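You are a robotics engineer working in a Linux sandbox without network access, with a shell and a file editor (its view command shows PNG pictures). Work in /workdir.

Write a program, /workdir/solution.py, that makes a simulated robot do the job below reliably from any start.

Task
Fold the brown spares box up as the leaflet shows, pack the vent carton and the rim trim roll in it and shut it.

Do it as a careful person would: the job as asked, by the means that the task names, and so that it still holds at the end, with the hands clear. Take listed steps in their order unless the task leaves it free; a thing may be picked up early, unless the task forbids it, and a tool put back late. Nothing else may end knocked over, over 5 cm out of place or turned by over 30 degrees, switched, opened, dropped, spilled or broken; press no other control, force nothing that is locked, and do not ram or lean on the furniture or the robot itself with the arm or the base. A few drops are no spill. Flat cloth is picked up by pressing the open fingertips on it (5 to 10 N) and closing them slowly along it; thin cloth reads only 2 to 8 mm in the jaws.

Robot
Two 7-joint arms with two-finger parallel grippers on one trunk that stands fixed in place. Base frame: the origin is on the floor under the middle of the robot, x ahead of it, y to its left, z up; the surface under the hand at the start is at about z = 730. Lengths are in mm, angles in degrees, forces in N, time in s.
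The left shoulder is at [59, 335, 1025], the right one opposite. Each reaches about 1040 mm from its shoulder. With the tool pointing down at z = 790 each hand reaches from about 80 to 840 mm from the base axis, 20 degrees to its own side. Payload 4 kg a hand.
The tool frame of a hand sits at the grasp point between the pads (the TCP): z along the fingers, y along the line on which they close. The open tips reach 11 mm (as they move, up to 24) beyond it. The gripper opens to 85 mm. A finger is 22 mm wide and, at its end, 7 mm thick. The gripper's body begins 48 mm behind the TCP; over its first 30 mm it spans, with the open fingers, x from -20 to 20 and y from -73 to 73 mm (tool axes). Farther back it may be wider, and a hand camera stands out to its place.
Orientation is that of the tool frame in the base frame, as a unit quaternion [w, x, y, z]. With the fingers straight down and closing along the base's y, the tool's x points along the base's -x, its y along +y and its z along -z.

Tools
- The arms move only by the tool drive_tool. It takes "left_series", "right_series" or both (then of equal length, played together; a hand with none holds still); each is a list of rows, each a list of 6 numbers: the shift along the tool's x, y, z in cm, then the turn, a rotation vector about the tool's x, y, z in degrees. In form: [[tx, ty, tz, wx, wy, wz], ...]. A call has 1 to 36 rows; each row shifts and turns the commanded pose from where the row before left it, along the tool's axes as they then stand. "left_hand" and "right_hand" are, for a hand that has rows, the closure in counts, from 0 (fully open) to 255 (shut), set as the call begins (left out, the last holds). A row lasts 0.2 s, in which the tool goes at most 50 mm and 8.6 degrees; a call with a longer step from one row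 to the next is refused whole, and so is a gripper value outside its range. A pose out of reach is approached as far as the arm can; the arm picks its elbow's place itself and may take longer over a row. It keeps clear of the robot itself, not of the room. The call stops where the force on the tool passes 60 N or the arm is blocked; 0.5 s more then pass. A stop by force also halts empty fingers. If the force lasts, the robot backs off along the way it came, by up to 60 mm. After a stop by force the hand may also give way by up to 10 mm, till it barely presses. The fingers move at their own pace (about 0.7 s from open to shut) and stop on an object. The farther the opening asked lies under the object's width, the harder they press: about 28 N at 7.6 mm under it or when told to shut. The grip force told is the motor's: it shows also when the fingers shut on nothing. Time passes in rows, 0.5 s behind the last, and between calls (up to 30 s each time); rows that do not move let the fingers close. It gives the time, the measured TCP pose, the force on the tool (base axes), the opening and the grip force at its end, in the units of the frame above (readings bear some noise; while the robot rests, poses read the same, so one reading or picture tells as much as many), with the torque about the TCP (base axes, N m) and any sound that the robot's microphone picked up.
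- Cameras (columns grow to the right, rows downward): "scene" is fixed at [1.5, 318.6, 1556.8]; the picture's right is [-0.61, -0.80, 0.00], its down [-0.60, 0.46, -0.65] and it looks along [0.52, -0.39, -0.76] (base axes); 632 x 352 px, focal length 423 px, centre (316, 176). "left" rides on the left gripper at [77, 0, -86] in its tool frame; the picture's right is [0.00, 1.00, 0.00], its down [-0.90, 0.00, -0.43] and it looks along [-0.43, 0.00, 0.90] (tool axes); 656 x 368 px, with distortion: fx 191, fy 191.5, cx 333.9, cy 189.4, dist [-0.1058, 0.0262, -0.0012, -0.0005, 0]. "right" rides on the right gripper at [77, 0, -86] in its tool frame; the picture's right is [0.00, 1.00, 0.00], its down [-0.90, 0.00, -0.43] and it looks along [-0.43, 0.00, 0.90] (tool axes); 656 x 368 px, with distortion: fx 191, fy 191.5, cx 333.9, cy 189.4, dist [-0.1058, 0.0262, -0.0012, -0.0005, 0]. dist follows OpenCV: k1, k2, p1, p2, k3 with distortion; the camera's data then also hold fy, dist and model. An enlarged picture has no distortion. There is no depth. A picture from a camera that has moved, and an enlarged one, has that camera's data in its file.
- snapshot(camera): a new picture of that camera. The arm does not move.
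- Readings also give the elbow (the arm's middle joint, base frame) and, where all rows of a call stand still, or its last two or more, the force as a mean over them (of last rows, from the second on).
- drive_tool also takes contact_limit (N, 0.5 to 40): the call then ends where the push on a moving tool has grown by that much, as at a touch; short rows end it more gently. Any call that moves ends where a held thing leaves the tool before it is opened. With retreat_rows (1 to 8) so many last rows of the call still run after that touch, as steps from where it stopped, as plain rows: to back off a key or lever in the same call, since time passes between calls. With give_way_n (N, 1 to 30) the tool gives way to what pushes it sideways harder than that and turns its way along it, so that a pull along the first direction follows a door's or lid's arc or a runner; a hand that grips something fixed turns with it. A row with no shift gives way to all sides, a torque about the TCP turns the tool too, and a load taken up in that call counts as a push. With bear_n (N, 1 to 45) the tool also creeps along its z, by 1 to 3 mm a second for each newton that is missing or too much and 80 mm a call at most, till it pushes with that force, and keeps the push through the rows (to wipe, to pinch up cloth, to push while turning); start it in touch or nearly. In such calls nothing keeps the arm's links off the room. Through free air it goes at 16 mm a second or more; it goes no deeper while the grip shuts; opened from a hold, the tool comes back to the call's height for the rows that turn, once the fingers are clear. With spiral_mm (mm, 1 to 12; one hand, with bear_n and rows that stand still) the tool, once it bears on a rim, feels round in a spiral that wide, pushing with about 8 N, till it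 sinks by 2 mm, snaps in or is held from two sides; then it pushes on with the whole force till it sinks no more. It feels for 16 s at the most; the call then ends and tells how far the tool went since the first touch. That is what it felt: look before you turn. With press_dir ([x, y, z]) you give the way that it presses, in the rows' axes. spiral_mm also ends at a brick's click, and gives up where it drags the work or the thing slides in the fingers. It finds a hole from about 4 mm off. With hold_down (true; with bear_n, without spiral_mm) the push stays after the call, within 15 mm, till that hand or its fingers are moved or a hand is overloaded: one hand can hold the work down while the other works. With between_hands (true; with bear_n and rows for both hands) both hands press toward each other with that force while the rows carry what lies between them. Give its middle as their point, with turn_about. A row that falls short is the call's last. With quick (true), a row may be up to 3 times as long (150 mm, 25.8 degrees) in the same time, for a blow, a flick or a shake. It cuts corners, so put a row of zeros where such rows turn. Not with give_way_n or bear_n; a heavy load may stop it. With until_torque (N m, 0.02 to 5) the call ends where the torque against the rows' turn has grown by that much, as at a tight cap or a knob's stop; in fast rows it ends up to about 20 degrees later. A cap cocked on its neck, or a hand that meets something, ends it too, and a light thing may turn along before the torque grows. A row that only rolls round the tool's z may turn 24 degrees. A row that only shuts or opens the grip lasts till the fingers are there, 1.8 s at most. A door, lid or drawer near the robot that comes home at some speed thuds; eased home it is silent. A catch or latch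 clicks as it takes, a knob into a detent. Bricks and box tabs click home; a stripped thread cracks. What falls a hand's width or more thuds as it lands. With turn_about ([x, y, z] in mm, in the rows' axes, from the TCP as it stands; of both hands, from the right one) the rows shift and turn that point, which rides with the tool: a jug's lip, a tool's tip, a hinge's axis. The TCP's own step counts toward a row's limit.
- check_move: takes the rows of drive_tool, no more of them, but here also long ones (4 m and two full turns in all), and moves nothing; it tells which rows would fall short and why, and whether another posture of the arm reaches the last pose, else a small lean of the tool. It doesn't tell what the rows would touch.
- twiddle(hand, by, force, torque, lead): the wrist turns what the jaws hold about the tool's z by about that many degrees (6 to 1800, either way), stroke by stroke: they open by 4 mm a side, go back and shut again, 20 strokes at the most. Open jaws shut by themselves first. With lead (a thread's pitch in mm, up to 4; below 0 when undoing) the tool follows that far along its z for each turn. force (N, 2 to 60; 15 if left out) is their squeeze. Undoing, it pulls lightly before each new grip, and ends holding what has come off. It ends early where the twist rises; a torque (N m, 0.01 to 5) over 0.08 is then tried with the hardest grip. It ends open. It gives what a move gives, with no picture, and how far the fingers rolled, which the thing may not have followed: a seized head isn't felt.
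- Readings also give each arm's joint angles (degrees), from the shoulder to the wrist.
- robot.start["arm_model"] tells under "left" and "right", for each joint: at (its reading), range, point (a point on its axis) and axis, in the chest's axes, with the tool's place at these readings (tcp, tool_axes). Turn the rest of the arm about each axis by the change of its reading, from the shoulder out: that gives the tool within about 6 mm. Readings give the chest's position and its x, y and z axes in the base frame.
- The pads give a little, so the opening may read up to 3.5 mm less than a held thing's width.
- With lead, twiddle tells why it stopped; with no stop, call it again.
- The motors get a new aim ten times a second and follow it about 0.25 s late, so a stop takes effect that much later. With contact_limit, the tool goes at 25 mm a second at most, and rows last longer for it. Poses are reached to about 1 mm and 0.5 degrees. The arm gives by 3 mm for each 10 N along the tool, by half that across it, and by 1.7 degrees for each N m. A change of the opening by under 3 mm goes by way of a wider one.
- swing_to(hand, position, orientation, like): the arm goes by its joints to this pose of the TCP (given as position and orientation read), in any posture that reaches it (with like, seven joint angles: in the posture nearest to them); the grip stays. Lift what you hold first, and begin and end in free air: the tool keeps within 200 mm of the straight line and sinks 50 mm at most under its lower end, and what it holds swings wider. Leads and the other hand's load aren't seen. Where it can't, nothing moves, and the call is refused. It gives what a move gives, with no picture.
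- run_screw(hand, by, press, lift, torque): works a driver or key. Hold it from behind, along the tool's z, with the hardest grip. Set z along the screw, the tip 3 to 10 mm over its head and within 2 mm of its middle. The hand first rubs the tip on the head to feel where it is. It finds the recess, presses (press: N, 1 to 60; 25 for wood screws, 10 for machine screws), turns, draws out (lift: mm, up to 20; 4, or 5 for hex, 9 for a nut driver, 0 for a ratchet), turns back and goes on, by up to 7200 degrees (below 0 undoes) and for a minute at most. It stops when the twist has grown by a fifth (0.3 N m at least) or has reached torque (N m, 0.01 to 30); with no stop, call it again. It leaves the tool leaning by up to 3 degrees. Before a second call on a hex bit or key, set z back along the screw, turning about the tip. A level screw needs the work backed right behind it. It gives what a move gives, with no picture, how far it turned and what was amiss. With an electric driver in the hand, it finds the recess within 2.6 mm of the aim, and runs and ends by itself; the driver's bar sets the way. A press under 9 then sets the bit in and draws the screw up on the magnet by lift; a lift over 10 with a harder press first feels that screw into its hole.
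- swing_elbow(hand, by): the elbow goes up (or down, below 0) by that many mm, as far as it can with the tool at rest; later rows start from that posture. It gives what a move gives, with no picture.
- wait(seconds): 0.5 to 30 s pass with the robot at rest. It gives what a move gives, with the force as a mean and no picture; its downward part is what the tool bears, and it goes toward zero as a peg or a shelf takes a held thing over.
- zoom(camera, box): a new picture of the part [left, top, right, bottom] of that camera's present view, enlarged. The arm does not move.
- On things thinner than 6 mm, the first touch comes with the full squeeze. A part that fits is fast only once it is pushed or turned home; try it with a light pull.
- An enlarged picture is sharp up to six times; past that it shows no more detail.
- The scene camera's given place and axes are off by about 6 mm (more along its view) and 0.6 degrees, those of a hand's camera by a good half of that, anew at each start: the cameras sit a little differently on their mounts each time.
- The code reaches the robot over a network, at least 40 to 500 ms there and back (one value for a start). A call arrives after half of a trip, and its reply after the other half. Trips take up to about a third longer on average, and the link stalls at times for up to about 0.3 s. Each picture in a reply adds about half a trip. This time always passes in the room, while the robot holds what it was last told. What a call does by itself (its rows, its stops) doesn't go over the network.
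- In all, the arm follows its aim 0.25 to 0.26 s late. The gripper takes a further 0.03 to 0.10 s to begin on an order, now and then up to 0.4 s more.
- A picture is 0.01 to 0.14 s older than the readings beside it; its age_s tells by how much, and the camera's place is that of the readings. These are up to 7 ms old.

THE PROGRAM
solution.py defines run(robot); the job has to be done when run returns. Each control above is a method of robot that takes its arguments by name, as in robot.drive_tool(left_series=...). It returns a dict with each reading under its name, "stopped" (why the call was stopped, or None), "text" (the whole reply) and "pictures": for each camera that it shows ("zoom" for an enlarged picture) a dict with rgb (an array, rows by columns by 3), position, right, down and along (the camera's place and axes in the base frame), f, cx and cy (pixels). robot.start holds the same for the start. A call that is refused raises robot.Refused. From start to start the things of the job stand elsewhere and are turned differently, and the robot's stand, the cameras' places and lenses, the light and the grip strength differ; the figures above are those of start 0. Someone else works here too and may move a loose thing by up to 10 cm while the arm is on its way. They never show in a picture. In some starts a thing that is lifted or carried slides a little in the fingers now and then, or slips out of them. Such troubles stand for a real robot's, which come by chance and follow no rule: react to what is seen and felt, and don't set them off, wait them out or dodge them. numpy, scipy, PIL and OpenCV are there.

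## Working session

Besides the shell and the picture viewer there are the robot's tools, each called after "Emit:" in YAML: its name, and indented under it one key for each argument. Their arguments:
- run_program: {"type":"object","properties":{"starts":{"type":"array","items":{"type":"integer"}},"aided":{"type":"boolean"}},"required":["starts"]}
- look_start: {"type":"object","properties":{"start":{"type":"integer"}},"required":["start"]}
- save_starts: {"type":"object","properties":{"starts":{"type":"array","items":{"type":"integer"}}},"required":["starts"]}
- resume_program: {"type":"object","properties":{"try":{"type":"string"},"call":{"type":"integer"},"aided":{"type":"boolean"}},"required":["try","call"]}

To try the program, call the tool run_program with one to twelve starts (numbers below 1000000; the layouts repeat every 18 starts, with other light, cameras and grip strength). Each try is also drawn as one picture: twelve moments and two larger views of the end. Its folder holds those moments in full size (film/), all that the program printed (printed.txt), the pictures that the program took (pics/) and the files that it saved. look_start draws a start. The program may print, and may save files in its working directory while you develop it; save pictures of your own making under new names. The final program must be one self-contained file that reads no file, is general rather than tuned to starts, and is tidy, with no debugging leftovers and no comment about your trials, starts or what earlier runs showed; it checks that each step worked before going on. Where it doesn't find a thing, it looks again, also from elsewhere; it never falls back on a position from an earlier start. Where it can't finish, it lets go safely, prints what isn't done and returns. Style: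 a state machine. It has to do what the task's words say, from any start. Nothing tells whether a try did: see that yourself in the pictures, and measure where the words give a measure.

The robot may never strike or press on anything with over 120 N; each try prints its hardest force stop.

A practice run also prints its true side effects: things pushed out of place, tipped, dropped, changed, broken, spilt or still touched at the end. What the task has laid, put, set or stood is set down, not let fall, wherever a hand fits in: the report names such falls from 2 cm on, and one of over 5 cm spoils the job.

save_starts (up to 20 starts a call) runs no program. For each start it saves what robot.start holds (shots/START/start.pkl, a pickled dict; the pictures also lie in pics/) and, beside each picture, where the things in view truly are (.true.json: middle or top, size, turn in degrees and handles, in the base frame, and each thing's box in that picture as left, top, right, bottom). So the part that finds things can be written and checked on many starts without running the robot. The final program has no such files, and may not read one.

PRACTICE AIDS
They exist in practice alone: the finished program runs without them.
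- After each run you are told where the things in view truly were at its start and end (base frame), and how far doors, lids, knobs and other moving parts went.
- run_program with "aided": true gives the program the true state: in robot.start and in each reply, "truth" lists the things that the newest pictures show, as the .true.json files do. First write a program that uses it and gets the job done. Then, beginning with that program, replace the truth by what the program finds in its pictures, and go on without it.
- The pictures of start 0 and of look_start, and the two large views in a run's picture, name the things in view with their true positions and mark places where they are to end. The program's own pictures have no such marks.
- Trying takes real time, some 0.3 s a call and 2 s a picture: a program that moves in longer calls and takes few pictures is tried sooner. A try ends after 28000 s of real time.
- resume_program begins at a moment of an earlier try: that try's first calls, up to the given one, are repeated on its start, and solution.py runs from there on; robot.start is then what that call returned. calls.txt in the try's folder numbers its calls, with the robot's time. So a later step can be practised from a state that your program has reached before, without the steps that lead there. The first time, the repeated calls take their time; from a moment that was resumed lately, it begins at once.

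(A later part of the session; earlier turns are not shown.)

View /workdir/m1.png

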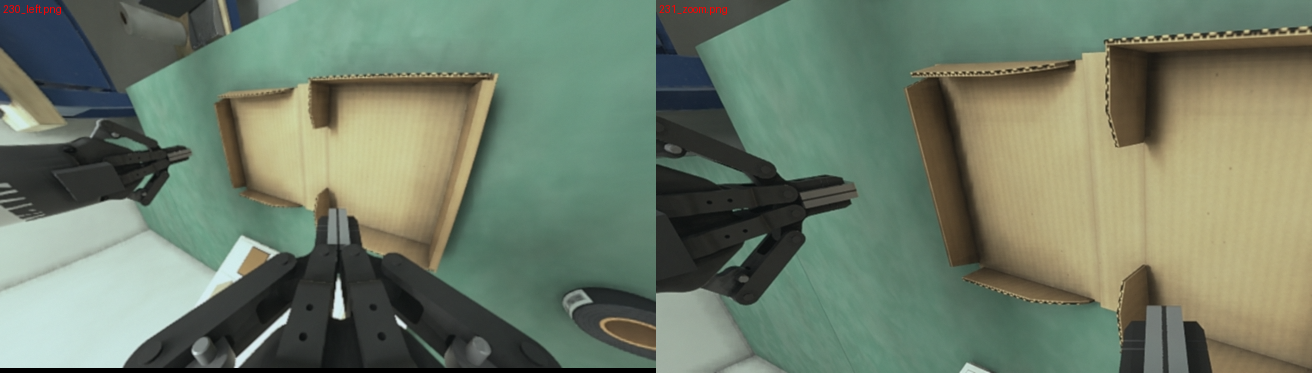

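```bash
cd /workdir; ls; ls runs | tail -5; cat dev/lib2.py
```

```text
dev
m1.png
m2.png
pics
runs
shots
solution.py
start0
tab.py
018_start4
019_start4
020_start4
021_start4
022_start4
import numpy as np, json, time
from scipy.spatial.transform import Rotation as Rot
from PIL import Image
np.set_printoptions(precision=1,suppress=True,linewidth=200)
X,Y,Z=np.eye(3)
def V(*a): return np.array(a,float)
def q2R(q): return Rot.from_quat([q[1],q[2],q[3],q[0]]).as_matrix()
def R2q(R):
    q=Rot.from_matrix(R).as_quat(); return [float(q[3]),float(q[0]),float(q[1]),float(q[2])]
def rot(axis,deg):
    a=np.array(axis,float); return Rot.from_rotvec(a/np.linalg.norm(a)*np.radians(deg)).as_matrix()
def ori(cam,lean=0,toward=0):
    return rot(rot(Z,toward)@Y,lean)@rot(Z,cam)@np.diag([1.,-1,-1])
def cs(a): return np.cos(np.radians(a)),np.sin(np.radians(a))
T0=time.time();LOG=open('log.txt','w')
def log(*a):
    print(*a,file=LOG); LOG.flush()
# near = truth right (x<0 in my frame), far = truth left
SH={'right side':'NS','left side':'FS','right front ear':'NFE','left front ear':'FFE','right back ear':'NBE','left back ear':'FBE','front wall':'FW','wall top':'WT','inner wall':'IW','back wall':'BW','lid':'LID','right lid wing':'NW','left lid wing':'FWg','lid flap':'FL'}
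MODEL=None
class Arm:
    def __init__(s,start,h):
        m=start['arm_model'][h]; C=np.array(start['chest axes']).T; o=np.array(start['chest position'])
        s.q0=np.array(m['at']); s.lim=np.array(m['range']); s.P=np.array(m['point'])@C.T+o; s.A=np.array(m['axis'])@C.T
        s.A/=np.linalg.norm(s.A,axis=1)[:,None]
        s.p0=C@np.array(m['tcp'])+o; s.R0=C@np.array(m['tool_axes']).T; s.sg=1 if h=='left' else -1
    def fk(s,q):
        R=np.eye(3);t=np.zeros(3);P=[];A=[]
        Rs=Rot.from_rotvec(s.A*np.radians(q-s.q0)[:,None]).as_matrix()
        for i in range(7):
            P.append(R@s.P[i]+t);A.append(R@s.A[i])
            t=t+R@(s.P[i]-Rs[i]@s.P[i]);R=R@Rs[i]
        return R@s.p0+t,R@s.R0,np.array(P),np.array(A)
    def ik(s,p,R,pref=V(-10,55,-50,85,40,70,0),n=40):
        q=pref.copy(); free=s.lim.copy(); free[6]=(-1e3,1e3)
        for it in range(n):
            p1,R1,P,A=s.fk(q)
            e=np.r_[(p-p1)/300,Rot.from_matrix(R@R1.T).as_rotvec()]
            J=np.vstack([np.cross(A,p1-P).T/300,A.T])
            Ji=J.T@np.linalg.inv(J@J.T+1e-4*np.eye(6))
            d=Ji@e
            if it<n-8:
                g=np.radians(pref-q)*np.array([1,1,1,1,1,1,0]); d+=0.5*(g-Ji@J@g)
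            d*=min(1,0.4/(np.abs(d).max()+1e-9))
            q=np.clip(q+np.degrees(d),free[:,0],free[:,1])
        q[6]=(q[6]+180)%360-180
        p1,R1,P,A=s.fk(q)
        return q,np.linalg.norm(p-p1)+300*np.linalg.norm(Rot.from_matrix(R@R1.T).as_rotvec())
class Bot:
    def __init__(s,robot):
        s.r=robot; s.last=robot.start; s.truth={}; s.n=0; s.upd(robot.start)
        if 'left_position' not in s.last: s.call('wait',seconds=0.5)
        s.cmd={h:s.pose(h) for h in('left','right')}
        st=robot.start
        if 'arm_model' not in st:
            import pickle; st=pickle.loads(MODEL)
        s.arm={h:Arm(st,h) for h in s.cmd}
    def upd(s,r):
        s.fresh=set()
        for t in r.get('truth') or []: s.truth[t['name']]=t; s.fresh.add(t['name'])
    def call(s,name,**kw):
        r=getattr(s.r,name)(**kw); s.n+=1; s.upd(r)
        if 'left_position' in r:
            s.last=r
            for l in r['text'].split('\n'):
                if not l.startswith(('time_s','left_','right_','chest','stopped in row')) and 'joints allow' not in l and l.strip(): log('   TEXT',l[:300])
            for k in r:
                if k not in('stopped','text','time_s','pictures','truth','chest position','chest axes') and 'joints allow' not in k and k.split('_',1)[-1] not in('position','orientation','force','ft_torque','gripper_width','grasp_force','joint angles','elbow','mean force','still pressing with'): log('   KEY',k,r[k])
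        return r
    def ang(s,k):
        return s.truth['brown spares box '+{v:k for k,v in SH.items()}[k]]['now']
    def angles(s):
        return ' '.join(f"{v}={s.truth['brown spares box '+k]['now']:.0f}{'' if 'brown spares box '+k in s.fresh else '?'}" for k,v in SH.items() if 'brown spares box '+k in s.truth and abs(s.truth['brown spares box '+k]['now'])>0.5)
    def frame(s):
        b=s.truth['brown spares box']
        s.O=V(b['centre'][0],b['centre'][1],730); yaw=b['yaw']-180
        t=s.truth
        if all('brown spares box '+k in s.fresh for k in('right side','left side')):
            d=V(*t['brown spares box left side']['pivot'])-t['brown spares box right side']['pivot']; y2=np.degrees(np.arctan2(d[1],d[0]))
            yaw+=np.clip((y2-yaw+180)%360-180,-.5,.5)*.7
        s.B=rot(Z,yaw); s.yaw=yaw
    def W(s,p): return s.O+s.B@np.array(p,float)
    def L(s,p): return s.B.T@(np.array(p,float)-s.O)
    def pose(s,h): return np.array(s.last[h+'_position'],float),q2R(s.last[h+'_orientation'])
    def tip(s,h,d=24):
        p,R=s.pose(h); return s.L(p+R[:,2]*d)
    def force(s,h): return s.B.T@np.array(s.last.get(h+'_mean force',s.last[h+'_force']))
    def sync(s,h): s.cmd[h]=s.pose(h)
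    def rows(s,h,way):
        p,R=s.cmd[h]; out=[]
        for p1,R1 in way:
            out.append([float(v) for v in list(R.T@(p1-p)/10)+list(np.degrees(Rot.from_matrix(R.T@R1).as_rotvec()))]); p,R=p1,R1
        return out
    def dense(s,h,way,step=40,astep=8):
        p0,R0=s.cmd[h]; out=[]
        for p1,R1 in way:
            if R1 is None: R1=R0
            rv=Rot.from_matrix(R0.T@R1).as_rotvec()
            n=int(max(1,np.ceil(np.linalg.norm(p1-p0)/step-1e-6),np.ceil(np.degrees(np.linalg.norm(rv))/astep-1e-6)))
            for i in range(1,n+1): out.append((p0+(p1-p0)*i/n,R0@Rot.from_rotvec(rv*i/n).as_matrix()))
            p0,R0=p1,R1
        return out
    def run(s,ways,grip={},step=40,astep=8,**kw):
        D={h:s.dense(h,w,step,astep) for h,w in ways.items()}
        n=max(len(d) for d in D.values())
        for h in D: D[h]+= [D[h][-1]]*(n-len(D[h]))
        for i in range(0,n,36):
            a={}
            for h in D:
                a[h+'_series']=s.rows(h,D[h][i:i+36])
                if h in grip: a[h+'_hand']=int(grip[h])
            r=s.call('drive_tool',**a,**kw)
            for h in D: s.cmd[h]=D[h][i:i+36][-1]
            if r['stopped'] or 'out of reach' in r['text']:
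                log('   STOP',r['stopped'])
                for h in D: s.sync(h)
                break
        return r
    def mv(s,h,pts,R=None,grip=None,d=24,**kw):
        if R is None: R=s.B.T@s.cmd[h][1]
        if np.ndim(pts)==1: pts=[pts]
        return s.run({h:[s.T(p,R,d) for p in pts]},{h:grip} if grip is not None else {},**kw)
    def ctip(s,h,d=24):
        p,R=s.cmd[h]; return s.L(p+R[:,2]*d)
    def swing(s,h,p,R,d=24):
        p,R=s.T(p,R,d); q,e=s.arm[h].ik(p,R)
        if e>2: log('   IK err',h,e,q)
        r=s.call('swing_to',hand=h,position=[float(v) for v in p],orientation=R2q(R),like=[float(v) for v in q])
        s.cmd[h]=(p,R)
        if r['stopped']: log('   STOP',r['stopped']); s.sync(h)
        dq=np.array(r[h+'_joint angles'])-q
        if np.abs(dq).max()>15: log('   posture',h,q,r[h+'_joint angles'])
    def T(s,p,R,d=24):
        Rw=s.B@R; return (s.W(p)-Rw[:,2]*d,Rw)
    def rep(s,tag,h,d=24):
        b=s.truth['brown spares box']
        log(f"[{s.n}] t={s.last['time_s']:.0f}/{time.time()-T0:.0f} {tag} {h[0]} tip",s.tip(h,d),'err',s.B.T@(s.pose(h)[0]-s.cmd[h][0]),'F',s.force(h),'w',s.last[h+'_gripper_width'],s.angles(),'box',s.L(b['centre']),round((b['yaw']-s.yaw)%360-180,1),b['tilt'])
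    def zoomat(s,p,w=120,cam='scene'):
        if cam=='scene':
            if not hasattr(s,'scam'): s.scam=s.r.start['pictures']['scene'] if 'scene' in s.r.start.get('pictures',{}) else s.call('snapshot',camera='scene')['pictures']['scene']
            c=s.scam
        else: c=s.call('snapshot',camera=cam)['pictures'][cam]
        u,v=proj(c,s.W(p)); H,Wd=c['rgb'].shape[:2]; u=np.clip(u,w/2,Wd-w/2); v=np.clip(v,w*.28,H-w*.28)
        return s.call('zoom',camera=cam,box=[int(u-w/2),int(v-w*.28),int(u+w/2),int(v+w*.28)])
def proj(c,P):
    d=np.asarray(P,float)-c['position']; z=d@c['along']; x=d@c['right']/z; y=d@c['down']/z
    if 'dist' in c:
        k1,k2,p1,p2,k3=c['dist']; r2=x*x+y*y; g=1+k1*r2+k2*r2*r2+k3*r2**3
        x,y=x*g+2*p1*x*y+p2*(r2+2*x*x),y*g+p1*(r2+2*y*y)+2*p2*x*y
    return np.stack([x*c['f']+c['cx'],y*c.get('fy',c['f'])+c['cy']],-1)
MODEL=b'\x80\x04\x95[\x07\x00\x00\x00\x00\x00\x00}\x94(\x8c\tarm_model\x94}\x94(\x8c\x04left\x94}\x94(\x8c\x02at\x94]\x94(G\xc0\x1dz\xe1G\xae\x14{G@>\xee\x14z\xe1G\xaeG\xc0E\xc2\x8f\\(\xf5\xc3G@S\xe4z\xe1G\xae\x14G@5J=p\xa3\xd7\nG@SqG\xae\x14z\xe1G@a\xef\n=p\xa3\xd7e\x8c\x05range\x94]\x94(]\x94(G\xc0e\xe0\x00\x00\x00\x00\x00G@e\xe0\x00\x00\x00\x00\x00e]\x94(G\xc0_\x80\x00\x00\x00\x00\x00G@_\x80\x00\x00\x00\x00\x00e]\x94(G\xc0e\xe0\x00\x00\x00\x00\x00G@e\xe0\x00\x00\x00\x00\x00e]\x94(G@\x00\x00\x00\x00\x00\x00\x00G@b \x00\x00\x00\x00\x00e]\x94(G\xc0e\xe0\x00\x00\x00\x00\x00G@e\xe0\x00\x00\x00\x00\x00e]\x94(G\xc0]@\x00\x00\x00\x00\x00G@]@\x00\x00\x00\x00\x00e]\x94(G\xc0e\xe0\x00\x00\x00\x00\x00G@e\xe0\x00\x00\x00\x00\x00ee\x8c\x05point\x94]\x94(]\x94(G@N\x00\x00\x00\x00\x00\x00G@t\xa0\x00\x00\x00\x00\x00G\xc0`\x0c\xcc\xcc\xcc\xcc\xcde]\x94(G@M\xa6fffffG@t\xf4\xcc\xcc\xcc\xcc\xcdG\x00\x00\x00\x00\x00\x00\x00\x00e]\x94(G@d\xb6fffffG@v8\x00\x00\x00\x00\x00G@f\x90\x00\x00\x00\x00\x00e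]\x94(G@p\xdc\xcc\xcc\xcc\xcc\xcdG@v\xc4\xcc\xcc\xcc\xcc\xcdG@v\xb333333e]\x94(G@z\xe8\x00\x00\x00\x00\x00G@m\xc333333G@t\x16fffffe]\x94(G@\x80\x0c\xcc\xcc\xcc\xcc\xcdG@f\x0c\xcc\xcc\xcc\xcc\xcdG@r\xb0\x00\x00\x00\x00\x00e]\x94(G@\x80\r\x99\x99\x99\x99\x9aG@f\x0c\xcc\xcc\xcc\xcc\xcdG@`s33333ee\x8c\x04axis\x94]\x94(]\x94(G\x00\x00\x00\x00\x00\x00\x00\x00G\x00\x00\x00\x00\x00\x00\x00\x00G\xbf\xf0\x00\x00\x00\x00\x00\x00e]\x94(G\xbf\xc0l"h\t\xd4\x95G?\xef\xbc\x01\xa3n.\xb2G\x00\x00\x00\x00\x00\x00\x00\x00e]\x94(G?\xe0Ov_\xd8\xad\xacG?\xb0\xe5`A\x897LG?\xebs\x18\xfcPH\x17e]\x94(G?\xdf\x8a\t\x02\xde\x00\xd2G?\xe9o\xd2\x1f\xf2\xe4\x8fG\xbf\xd6\xa6L/\x83{Je]\x94(G?\xe9&\x17\xc1\xbd\xa5\x12G\xbf\xe2\x990\xbe\r\xed)G\xbf\xcb\x08\x9a\x02u%Fe]\x94(G?\xe3\x08\x9a\x02u%FG?\xe9\xb9\x8c~($\x0bG?R\x05\xbc\x01\xa3n/e]\x94(G?R\x05\xbc\x01\xa3n/G?@bM\xd2\xf1\xa9\xfcG\xbf\xf0\x00\x00\x00\x00\x00\x00ee\x8c\x06slides\x94]\x94(\x89\x89\x89\x89\x89\x89\x89e\x8c\x03tcp\x94]\x94(G@\x80\x0f33333G@f\x0c\xcc\xcc\xcc\xcc\xcdG\xc0%\x00\x00\x00\x00\x00\x00e\x8c\ttool_axes\x94]\x94(]\x94(G\xbf\xf0\x00\x00\x00\x00\x00\x00G\xbf@bM\xd2\xf1\xa9\xfcG\xbfR\x05\xbc\x01\xa3n/e]\x94(G\xbf@bM\xd2\xf1\xa9\xfcG?\xf0\x00\x00\x00\x00\x00\x00G?@bM\xd2\xf1\xa9\xfce]\x94(G?R\x05\xbc\x01\xa3n/G?@bM\xd2\xf1\xa9\xfcG\xbf\xf0\x00\x00\x00\x00\x00\x00eeu\x8c\x05right\x94}\x94(h\x05]\x94(G\xc00z\xe1G\xae\x14{G@?&fffffG\xc0H`\x00\x00\x00\x00\x00G@VZ\xe1G\xae\x14{G@8^\xb8Q\xeb\x85\x1fG@Q\xa0\xa3\xd7\n=qG@a\xf3\x85\x1e\xb8Q\xeceh\x07]\x94(]\x94(G\xc0e\xe0\x00\x00\x00\x00\x00G@e\xe0\x00\x00\x00\x00\x00e]\x94(G\xc0_\x80\x00\x00\x00\x00\x00G@_\x80\x00\x00\x00\x00\x00e]\x94(G\xc0e\xe0\x00\x00\x00\x00\x00G@e\xe0\x00\x00\x00\x00\x00e]\x94(G@\x00\x00\x00\x00\x00\x00\x00G@b \x00\x00\x00\x00\x00e]\x94(G\xc0e\xe0\x00\x00\x00\x00\x00G@e\xe0\x00\x00\x00\x00\x00e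]\x94(G\xc0]@\x00\x00\x00\x00\x00G@]@\x00\x00\x00\x00\x00e]\x94(G\xc0e\xe0\x00\x00\x00\x00\x00G@e\xe0\x00\x00\x00\x00\x00eeh\x10]\x94(]\x94(G@N\x00\x00\x00\x00\x00\x00G\xc0t\xa0\x00\x00\x00\x00\x00G\xc0`\x0c\xcc\xcc\xcc\xcc\xcde]\x94(G@M@\x00\x00\x00\x00\x00G\xc0t\xf333333G\x00\x00\x00\x00\x00\x00\x00\x00e]\x94(G@d \x00\x00\x00\x00\x00G\xc0wA\x99\x99\x99\x99\x9aG@f\x80\x00\x00\x00\x00\x00e]\x94(G@pi\x99\x99\x99\x99\x9aG\xc0x\xdc\xcc\xcc\xcc\xcc\xcdG@v\xa9\x99\x99\x99\x99\x9ae]\x94(G@z#33333G\xc0q@\x00\x00\x00\x00\x00G@r|\xcc\xcc\xcc\xcc\xcde]\x94(G@\x7f(\x00\x00\x00\x00\x00G\xc0k\x1333333G@pH\x00\x00\x00\x00\x00e]\x94(G@\x7f)\x99\x99\x99\x99\x9aG\xc0k\x0c\xcc\xcc\xcc\xcc\xcdG@WFfffffeeh\x19]\x94(]\x94(G\x00\x00\x00\x00\x00\x00\x00\x00G\x00\x00\x00\x00\x00\x00\x00\x00G?\xf0\x00\x00\x00\x00\x00\x00e]\x94(G?\xd2&\x80\x9dIQ\x83G?\xee\xafO\r\x84M\x01G\x00\x00\x00\x00\x00\x00\x00\x00e]\x94(G\xbf\xdf\xbev\xc8\xb49XG?\xc2\xc7\x10\xcb)^\x9eG\xbf\xebb\xb6\xae}Vme]\x94(G\xbf\xdb\x83{J#9\xc1G?\xea\x12\xd7s\x18\xfcPG?\xd8\xe3\xbc\xd3Z\x85\x88e]\x94(G\xbf\xe8L/\x83{J#G\xbf\xe1\xe5\xc9\x1d\x14\xe3\xbdG?\xd5G\xae\x14z\xe1He]\x94(G\xbf\xe2\xfb~\x90\xff\x97$G?\xe9\xc3a\x13@N\xa5G\xbf3\xa9*0U2ae]\x94(G\xbfR\x05\xbc\x01\xa3n/G\xbf@bM\xd2\xf1\xa9\xfcG?\xf0\x00\x00\x00\x00\x00\x00eeh"]\x94(\x89\x89\x89\x89\x89\x89\x89eh$]\x94(G@\x7f,\xcc\xcc\xcc\xcc\xcdG\xc0k\t\x99\x99\x99\x99\x9aG\xc0H\x80\x00\x00\x00\x00\x00eh&]\x94(]\x94(G\xbf\xf0\x00\x00\x00\x00\x00\x00G?*6\xe2\xeb\x1cC-G\xbfR\x05\xbc\x01\xa3n/e]\x94(G?*6\xe2\xeb\x1cC-G?\xf0\x00\x00\x00\x00\x00\x00G?@bM\xd2\xf1\xa9\xfce]\x94(G?R\x05\xbc\x01\xa3n/G?@bM\xd2\xf1\xa9\xfcG\xbf\xf0\x00\x00\x00\x00\x00\x00eeuu\x8c\nchest axes\x94]\x94(]\x94(G?\xf0\x00\x00\x00\x00\x00\x00G?:6\xe2\xeb\x1cC-G\x00\x00\x00\x00\x00\x00\x00\x00e]\x94(G\xbf:6\xe2\xeb\x1cC-G?\xf0\x00\x00\x00\x00\x00\x00G\x00\x00\x00\x00\x00\x00\x00\x00e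]\x94(G\x00\x00\x00\x00\x00\x00\x00\x00G\x00\x00\x00\x00\x00\x00\x00\x00G?\xf0\x00\x00\x00\x00\x00\x00ee\x8c\x0echest position\x94]\x94(G\xbf\xb9\x99\x99\x99\x99\x99\x9aG?\xb9\x99\x99\x99\x99\x99\x9aG@\x90\x0333333eu.'
```

```bash
cd /workdir; cat dev/ops.py; echo ------; sed -n '/^def run(robot)/,$p' solution.py
```

```text
def give(b,h,p,R,F):
    """deflection of the tool (box frame) under the force F on its tip"""
    pw,Rw=b.T(p,R); q,_=b.arm[h].ik(pw,Rw,pref=np.array(b.last[h+'_joint angles']),n=10); p1,R1,P,A=b.arm[h].fk(q)
    J=np.cross(A,p1+24*R1[:,2]-P); Jc=np.cross(A,p1-P); k=np.array([1000]*4+[480]*3)*1e3
    C=Jc.T@(J/k[:,None])+Rw@np.diag([.14,.14,.31])@Rw.T
    return b.B.T@C@b.B@np.array(F,float)
def hold(b,h,xy,cam,toward,Fz=38,push=(0,0),lean=28):
    R=ori(cam,lean,toward); p=V(*xy,3.2)
    b.mv(h,[p+(0,0,60),p+(0,0,15)],R,grip=255,step=25)
    b.mv(h,[p+(0,0,3),p-give(b,h,p,R,(-push[0],-push[1],Fz))],R,step=7); b.rep('hold',h); b.held=(h,b.tip(h),p,R)
def unhold(b,up=70):
    h,t,p,R=b.held; q=b.tip(h)
    b.mv(h,[q+(0,0,3),q+(0,0,up)],step=15)
def follow(b):
    h,t,p,R=b.held; d=b.tip(h)-t; d[2]=0; b.O=b.O+b.B@d; b.held=(h,b.tip(h),p,R); return d
def fold(b,h,hinge,out,L,R,top,half=11,Fpress=16,tag='',dwell=0):
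    """hinge: xy of the hinge point; out: unit xy toward the flap's free edge"""
    o=V(*out,0); H=V(*hinge,0)
    def P(th,r,up=0):
        c,s=cs(th); return H+o*(r*c+half)+Z*(r*s+up)
    C=np.array([give(b,h,P(0,L),R,e) for e in np.eye(3)]).T
    def F(th,fr,ft=3):
        c,s=cs(th); return C@(o*(fr*c+ft*s)+Z*(fr*s-ft*c))
    b.mv(h,[P(0,L+7,60),P(0,L+7,10)],R,grip=255,step=30); b.mv(h,P(0,L+7,-1),R,step=6)
    b.mv(h,P(0,L)-C@(o*17+Z*3),R,step=6); b.rep(tag+'preload',h)
    b.mv(h,[P(t,L,-.5)-F(t,16) for t in (10,20,30,35)],R); b.rep(tag+'lift',h)
    b.mv(h,[P(25,L+12),P(0,L+10,1)],R); b.rep(tag+'rest',h); log('  follow',follow(b))
    b.mv(h,[P(0,L,1)-F(0,4,0),P(5,L,-2)-F(5,7,0)]+[P(t,L,-5)-F(t,6) for t in(15,25,35,45)]+[P(t,L-7)-F(t,0,4) for t in range(60,min(top,135)+1,15)],R,step=12); b.rep(tag+'sweep',h)
    r=L-7
    def meas():
        d=b.tip(h)-H; x,z=d@o-half,d[2]-1.5; return np.degrees(np.arctan2(z,x)+np.arcsin(.4/np.hypot(x,z)))
    b.mv(h,P(top,r,2)-C@(Z*Fpress+o*2),R,step=5); b.rep(tag+f'press {meas():.1f}',h)
    for i in range(3):
        e=top-meas()
        if e<1: break
        b.mv(h,b.ctip(h)+1.2*(P(top,r)-P(top-e,r)),R,step=5); b.rep(tag+f'press {meas():.1f}',h)
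    if dwell: b.call('wait',seconds=dwell); b.rep('dwell',h)
    b.mv(h,[P(t,r,6) for t in np.arange(top-5,89,-15)]+[P(70,L+5,8),P(0,L-10,75)],R); b.rep(tag+'rest',h)
def ear(b,h,sx,sy,R,z=14,tag=''):
    H=V(96.5*sx,78.2*sy,z); r=36
    def P(a):
        c,s=cs(a); n=V(s*-1,c,0); m=V(-c,-s,0)   # along the ear; the way it moves (sx=sy=1)
        half=1.5+11*abs(c)+ (6.5*abs(s)); half=max(half,1.5+7.5*abs(c)+12.7*abs(s))
        return H+(n*r-m*half)*V(sx,sy,0)
    return H,P
def ears(b,h,sy,R,top=170):
    for sx in(-1,1):
        H,P=ear(b,h,sx,sy,R)
        b.mv(h,[b.ctip(h)*V(1,1,0)+(0,0,90),P(-55)+(0,0,70),P(-55)],R,grip=255)
        b.mv(h,[P(a) for a in list(range(-40,top-14,15))+[top,top]]); b.rep('ear',h)
        b.mv(h,[P(a) for a in range(top-15,59,-15)]+[P(60)+(0,0,70)]); b.rep('ear rest',h)
def cnt(w): return int(np.clip(np.interp(w,[0,42,85.3],[255,128,0]),0,255))
def front_up(b,h,R,half=6.5):
    o=Y
    def P(th,r,up=0,y=81.7):
        c,s=cs(th); return V(0,y+r*c+half,r*s+up)
    L=94.8
    C=np.array([give(b,h,P(0,L),R,e) for e in np.eye(3)]).T
    def F(th,fr,ft=2):
        c,s=cs(th); return C@(o*(fr*c+ft*s)+Z*(fr*s-ft*c))
    b.mv(h,[P(0,L+7,80),P(0,L+7,10)],R,step=30,grip=255); b.mv(h,P(0,L+7,-2),R,step=6)
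    b.mv(h,P(0,L)-C@(o*14+Z*4),R,step=6); b.rep('preload',h)
    b.mv(h,[P(t,47,-.5,129)-F(t,15) for t in (10,20,30,40,50)],R); b.rep('crease',h)
    b.mv(h,[P(35,62,0,129),P(0,L+15,1)],R); b.rep('rest',h); log('  follow',follow(b))
    b.mv(h,P(0,L-2,1)-F(0,3,0),R,step=6); b.rep('pre2',h)
    for ts in[(6,13,20,27),(34,41,48),(55,62),(69,76),(83,90)]:
        b.mv(h,[P(t,L-3-t*.17,-min(t/3,5))-F(t,max(7-t/10,1),1.5) for t in ts],R); b.rep(f'sweep {ts[-1]}',h)

def begin(robot):
    b=Bot(robot)
    for c in('scene','left','right'): b.call('snapshot',camera=c)
    b.call('wait',seconds=.5); b.frame(); return b
------
def run(robot):
    b=begin(robot)
    b.swing('left',(40,-209,100),ori(360,28,90)); b.swing('right',(-130,-215,90),ori(180))
    hold(b,'left',(40,-209),360,90,Fz=25)
    repress(b,'right',(-92,-215),(-1,0),36.5,ori(180),180,5)
    unhold(b)
    b.run({'left':[b.T((0,-80,150),ori(360,28,90))],'right':[b.T((0,-320,150),ori(180))]})
    b.swing('left',(-40,-150,150),ori(180,28,90)); b.swing('right',(150,-215,120),ori(0)); b.frame()
    hold(b,'left',(-40,-209),180,90,Fz=25)
    repress(b,'right',(92,-215),(1,0),36.5,ori(0),180,5)
    unhold(b); b.mv('left',(0,-160,80)); b.mv('right',(0,-330,100)); b.swing('right',(0,-330,100),ori(270)); b.frame()
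    hold(b,'left',(0,-160),180,90,push=(0,-8))
    fold(b,'right',(0,-279.6),(0,-1),36.9,ori(270),178,Fpress=6,dwell=5)
    unhold(b); b.mv('left',(0,0,130)); b.zoomat((0,-200,20),300,'left'); b.rep('end','left'); log('CREASED',b.n)
```

```bash
cd /workdir; ls runs/022_start4 runs/022_start4/pics runs/022_start4/film; cat runs/022_start4/printed.txt | head; tail -8 runs/022_start4/log.txt; python -c "
import json
t=json.load(open('shots/4/pics/000_scene.true.json'))
for x in (t if isinstance(t,list) else t['things']): print(x)
"
```

```text
runs/022_start4:
calls.txt
film
film.png
log.txt
pics
printed.txt
solution.py

runs/022_start4/film:
00_208s.png
01_219s.png
02_234s.png
03_248s.png
04_265s.png
05_281s.png
06_332s.png
07_351s.png
08_374s.png
09_394s.png
10_417s.png
11_435s.png

runs/022_start4/pics:
186_scene.json
186_scene.png
187_left.json
187_left.png
188_right.json
188_right.png
230_left.json
230_left.png
231_zoom.json
231_zoom.png
[33] t=418/235 press 171.4 r tip [   0.4 -261.4    6.3] err [ 1.1 -1.9  5.9] F [-2.1 -4.8 13.6] w 0.0 NS=89 FS=89 NBE=87 FBE=87 FW=89 WT=86 IW=94 NW=102 FWg=101 FL=172 box [-0.   0.1  2. ] -0.3 0
[34] t=419/236 press 171.8 r tip [   0.5 -261.4    6.1] err [ 1.1 -2.2  9.8] F [-3.2 -7.1 24.5] w 0.0 NS=89 FS=89 NBE=87 FBE=87 FW=89 WT=86 IW=94 NW=102 FWg=101 FL=172 box [-0.   0.1  2. ] -0.3 0
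[35] t=420/237 press 172.0 r tip [   0.4 -261.4    6. ] err [ 1.1 -2.6 13.5] F [-5.5 -7.9 31.7] w 0.0 NS=89 FS=89 NBE=87 FBE=87 FW=89 WT=86 IW=94 NW=102 FWg=101 FL=172 box [-0.   0.1  2. ] -0.3 0
[36] t=421/239 press 172.2 r tip [   0.5 -261.3    5.9] err [ 1.1 -2.9 17.1] F [ -7.9 -10.5  41.5] w 0.0 NS=89 FS=89 NBE=87 FBE=87 FW=89 WT=86 IW=94 NW=102 FWg=101 FL=172 box [-0.   0.1  2. ] -0.3 0
[37] t=427/245 dwell r tip [   0.6 -261.3    5.9] err [ 1.2 -2.9 17.1] F [-7.3 -9.7 42.2] w 0.0 NS=89 FS=89 NBE=87 FBE=87 FW=89 WT=86 IW=94 NW=102 FWg=101 FL=172 box [1.  0.2 2. ] 0.7 0
[38] t=429/249 rest r tip [  -0.5 -318.1   75.5] err [-0.6 -0.7  0.5] F [ 0.4  0.2 -0.3] w 0.0 NS=89 FS=89 NBE=87 FBE=87 FW=89 WT=86 IW=94 NW=102 FWg=101 FL=103 box [1.  0.2 2. ] 0.7 0
[42] t=434/256 end l tip [ -0.7  -1.2 131.1] err [-0.8 -1.1  1.1] F [ 0.1 -0.9 -0.6] w 0.1 NS=89 FS=89 NBE=87 FBE=87 FW=89 WT=86 IW=94 NW=102 FWg=101 FL=103 box [-0.   0.1  2. ] -0.3 0
CREASED 42
{'name': 'brown spares box', 'centre': [466.0, -7.0, 731.0], 'size': [193.0, 163.0, 3.0], 'yaw': 174.0, 'tilt': 0, 'foot_top_z': [730.0, 733.0], 'box': [302, 131, 425, 230]}
{'name': 'vent carton', 'centre': [385.0, 251.0, 744.0], 'size': [80.0, 48.0, 28.0], 'yaw': 99.0, 'tilt': 0, 'foot_top_z': [730.0, 758.0], 'box': [295, 264, 342, 320]}
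{'name': 'brown spares box inside', 'top': [466.0, -9.0, 733.0], 'size': [166.0, 126.0], 'yaw': 174.0}
{'name': 'rim trim roll', 'centre': [594.0, 234.0, 740.0], 'size': [56.0, 56.0, 20.0], 'yaw': 11.0, 'tilt': 0, 'foot_top_z': [730.0, 750.0], 'box': [222, 208, 252, 238]}
{'name': 'brown spares box inner wall', 'centre': [482.0, 147.0, 731.0], 'handles': [[483.0, 161.0, 731.0]], 'moves': 'turns', 'axis': [0.99, -0.1, 0.0], 'pivot': [480.0, 125.0, 731.0], 'now': 0.0, 'shut_open': [90.0, 0.0], 'box': [271, 190, 356, 261]}
{'name': 'brown spares box back wall', 'centre': [456.0, -111.0, 731.0], 'moves': 'turns', 'axis': [-0.99, 0.1, 0.0], 'pivot': [458.0, -89.0, 731.0], 'now': -0.0, 'shut_open': [90.0, 0.0], 'box': [354, 120, 437, 179]}
{'name': 'brown spares box wall top', 'centre': [479.0, 122.0, 731.0], 'moves': 'turns', 'axis': [0.99, -0.1, 0.0], 'pivot': [479.0, 119.0, 731.0], 'now': -0.0, 'shut_open': [90.0, 0.0], 'box': [286, 188, 358, 246]}
{'name': 'brown spares box front wall', 'centre': [477.0, 96.0, 731.0], 'moves': 'turns', 'axis': [0.99, -0.1, 0.0], 'pivot': [475.0, 74.0, 731.0], 'now': -0.0, 'shut_open': [90.0, 0.0], 'box': [286, 174, 374, 246]}
{'name': 'brown spares box lid', 'centre': [446.0, -210.0, 731.0], 'moves': 'turns', 'axis': [-0.99, 0.1, 0.0], 'pivot': [453.0, -133.0, 731.0], 'now': 0.0, 'shut_open': [90.0, 0.0], 'box': [368, 86, 473, 165]}
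{'name': 'brown spares box right back ear', 'centre': [337.0, -98.0, 731.0], 'handles': [[340.0, -118.0, 731.0]], 'moves': 'turns', 'axis': [-0.99, 0.1, 0.0], 'pivot': [339.0, -73.0, 731.0], 'now': 0.0, 'shut_open': [90.0, 0.0], 'box': [426, 166, 452, 192]}
{'name': 'brown spares box left front ear', 'centre': [595.0, 87.0, 731.0], 'handles': [[589.0, 110.0, 731.0]], 'moves': 'turns', 'axis': [0.99, -0.1, 0.0], 'pivot': [593.0, 58.0, 731.0], 'now': -0.0, 'shut_open': [90.0, 0.0], 'box': [272, 162, 302, 190]}
{'name': 'brown spares box left back ear', 'centre': [574.0, -123.0, 731.0], 'handles': [[563.0, -141.0, 731.0]], 'moves': 'turns', 'axis': [-0.99, 0.1, 0.0], 'pivot': [577.0, -97.0, 731.0], 'now': 0.0, 'shut_open': [90.0, 0.0], 'box': [338, 112, 366, 131]}
{'name': 'brown spares box right side', 'centre': [348.0, 5.0, 731.0], 'moves': 'turns', 'axis': [0.1, 0.99, 0.0], 'pivot': [370.0, 2.0, 731.0], 'now': 0.0, 'shut_open': [90.0, 0.0], 'box': [376, 180, 442, 243]}
{'name': 'brown spares box right lid wing', 'centre': [337.0, -201.0, 731.0], 'handles': [[324.0, -210.0, 731.0]], 'moves': 'turns', 'axis': [0.1, 0.99, 0.0], 'pivot': [354.0, -200.0, 731.0], 'now': 0.0, 'shut_open': [90.0, 0.0], 'box': [438, 128, 473, 166]}
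{'name': 'brown spares box left side', 'centre': [585.0, -19.0, 731.0], 'moves': 'turns', 'axis': [-0.1, -0.99, 0.0], 'pivot': [562.0, -17.0, 731.0], 'now': 0.0, 'shut_open': [90.0, 0.0], 'box': [288, 121, 352, 173]}
{'name': 'brown spares box left lid wing', 'centre': [554.0, -224.0, 731.0], 'handles': [[565.0, -235.0, 731.0]], 'moves': 'turns', 'axis': [-0.1, -0.99, 0.0], 'pivot': [537.0, -219.0, 731.0], 'now': 0.0, 'shut_open': [90.0, 0.0], 'box': [366, 83, 407, 119]}
```

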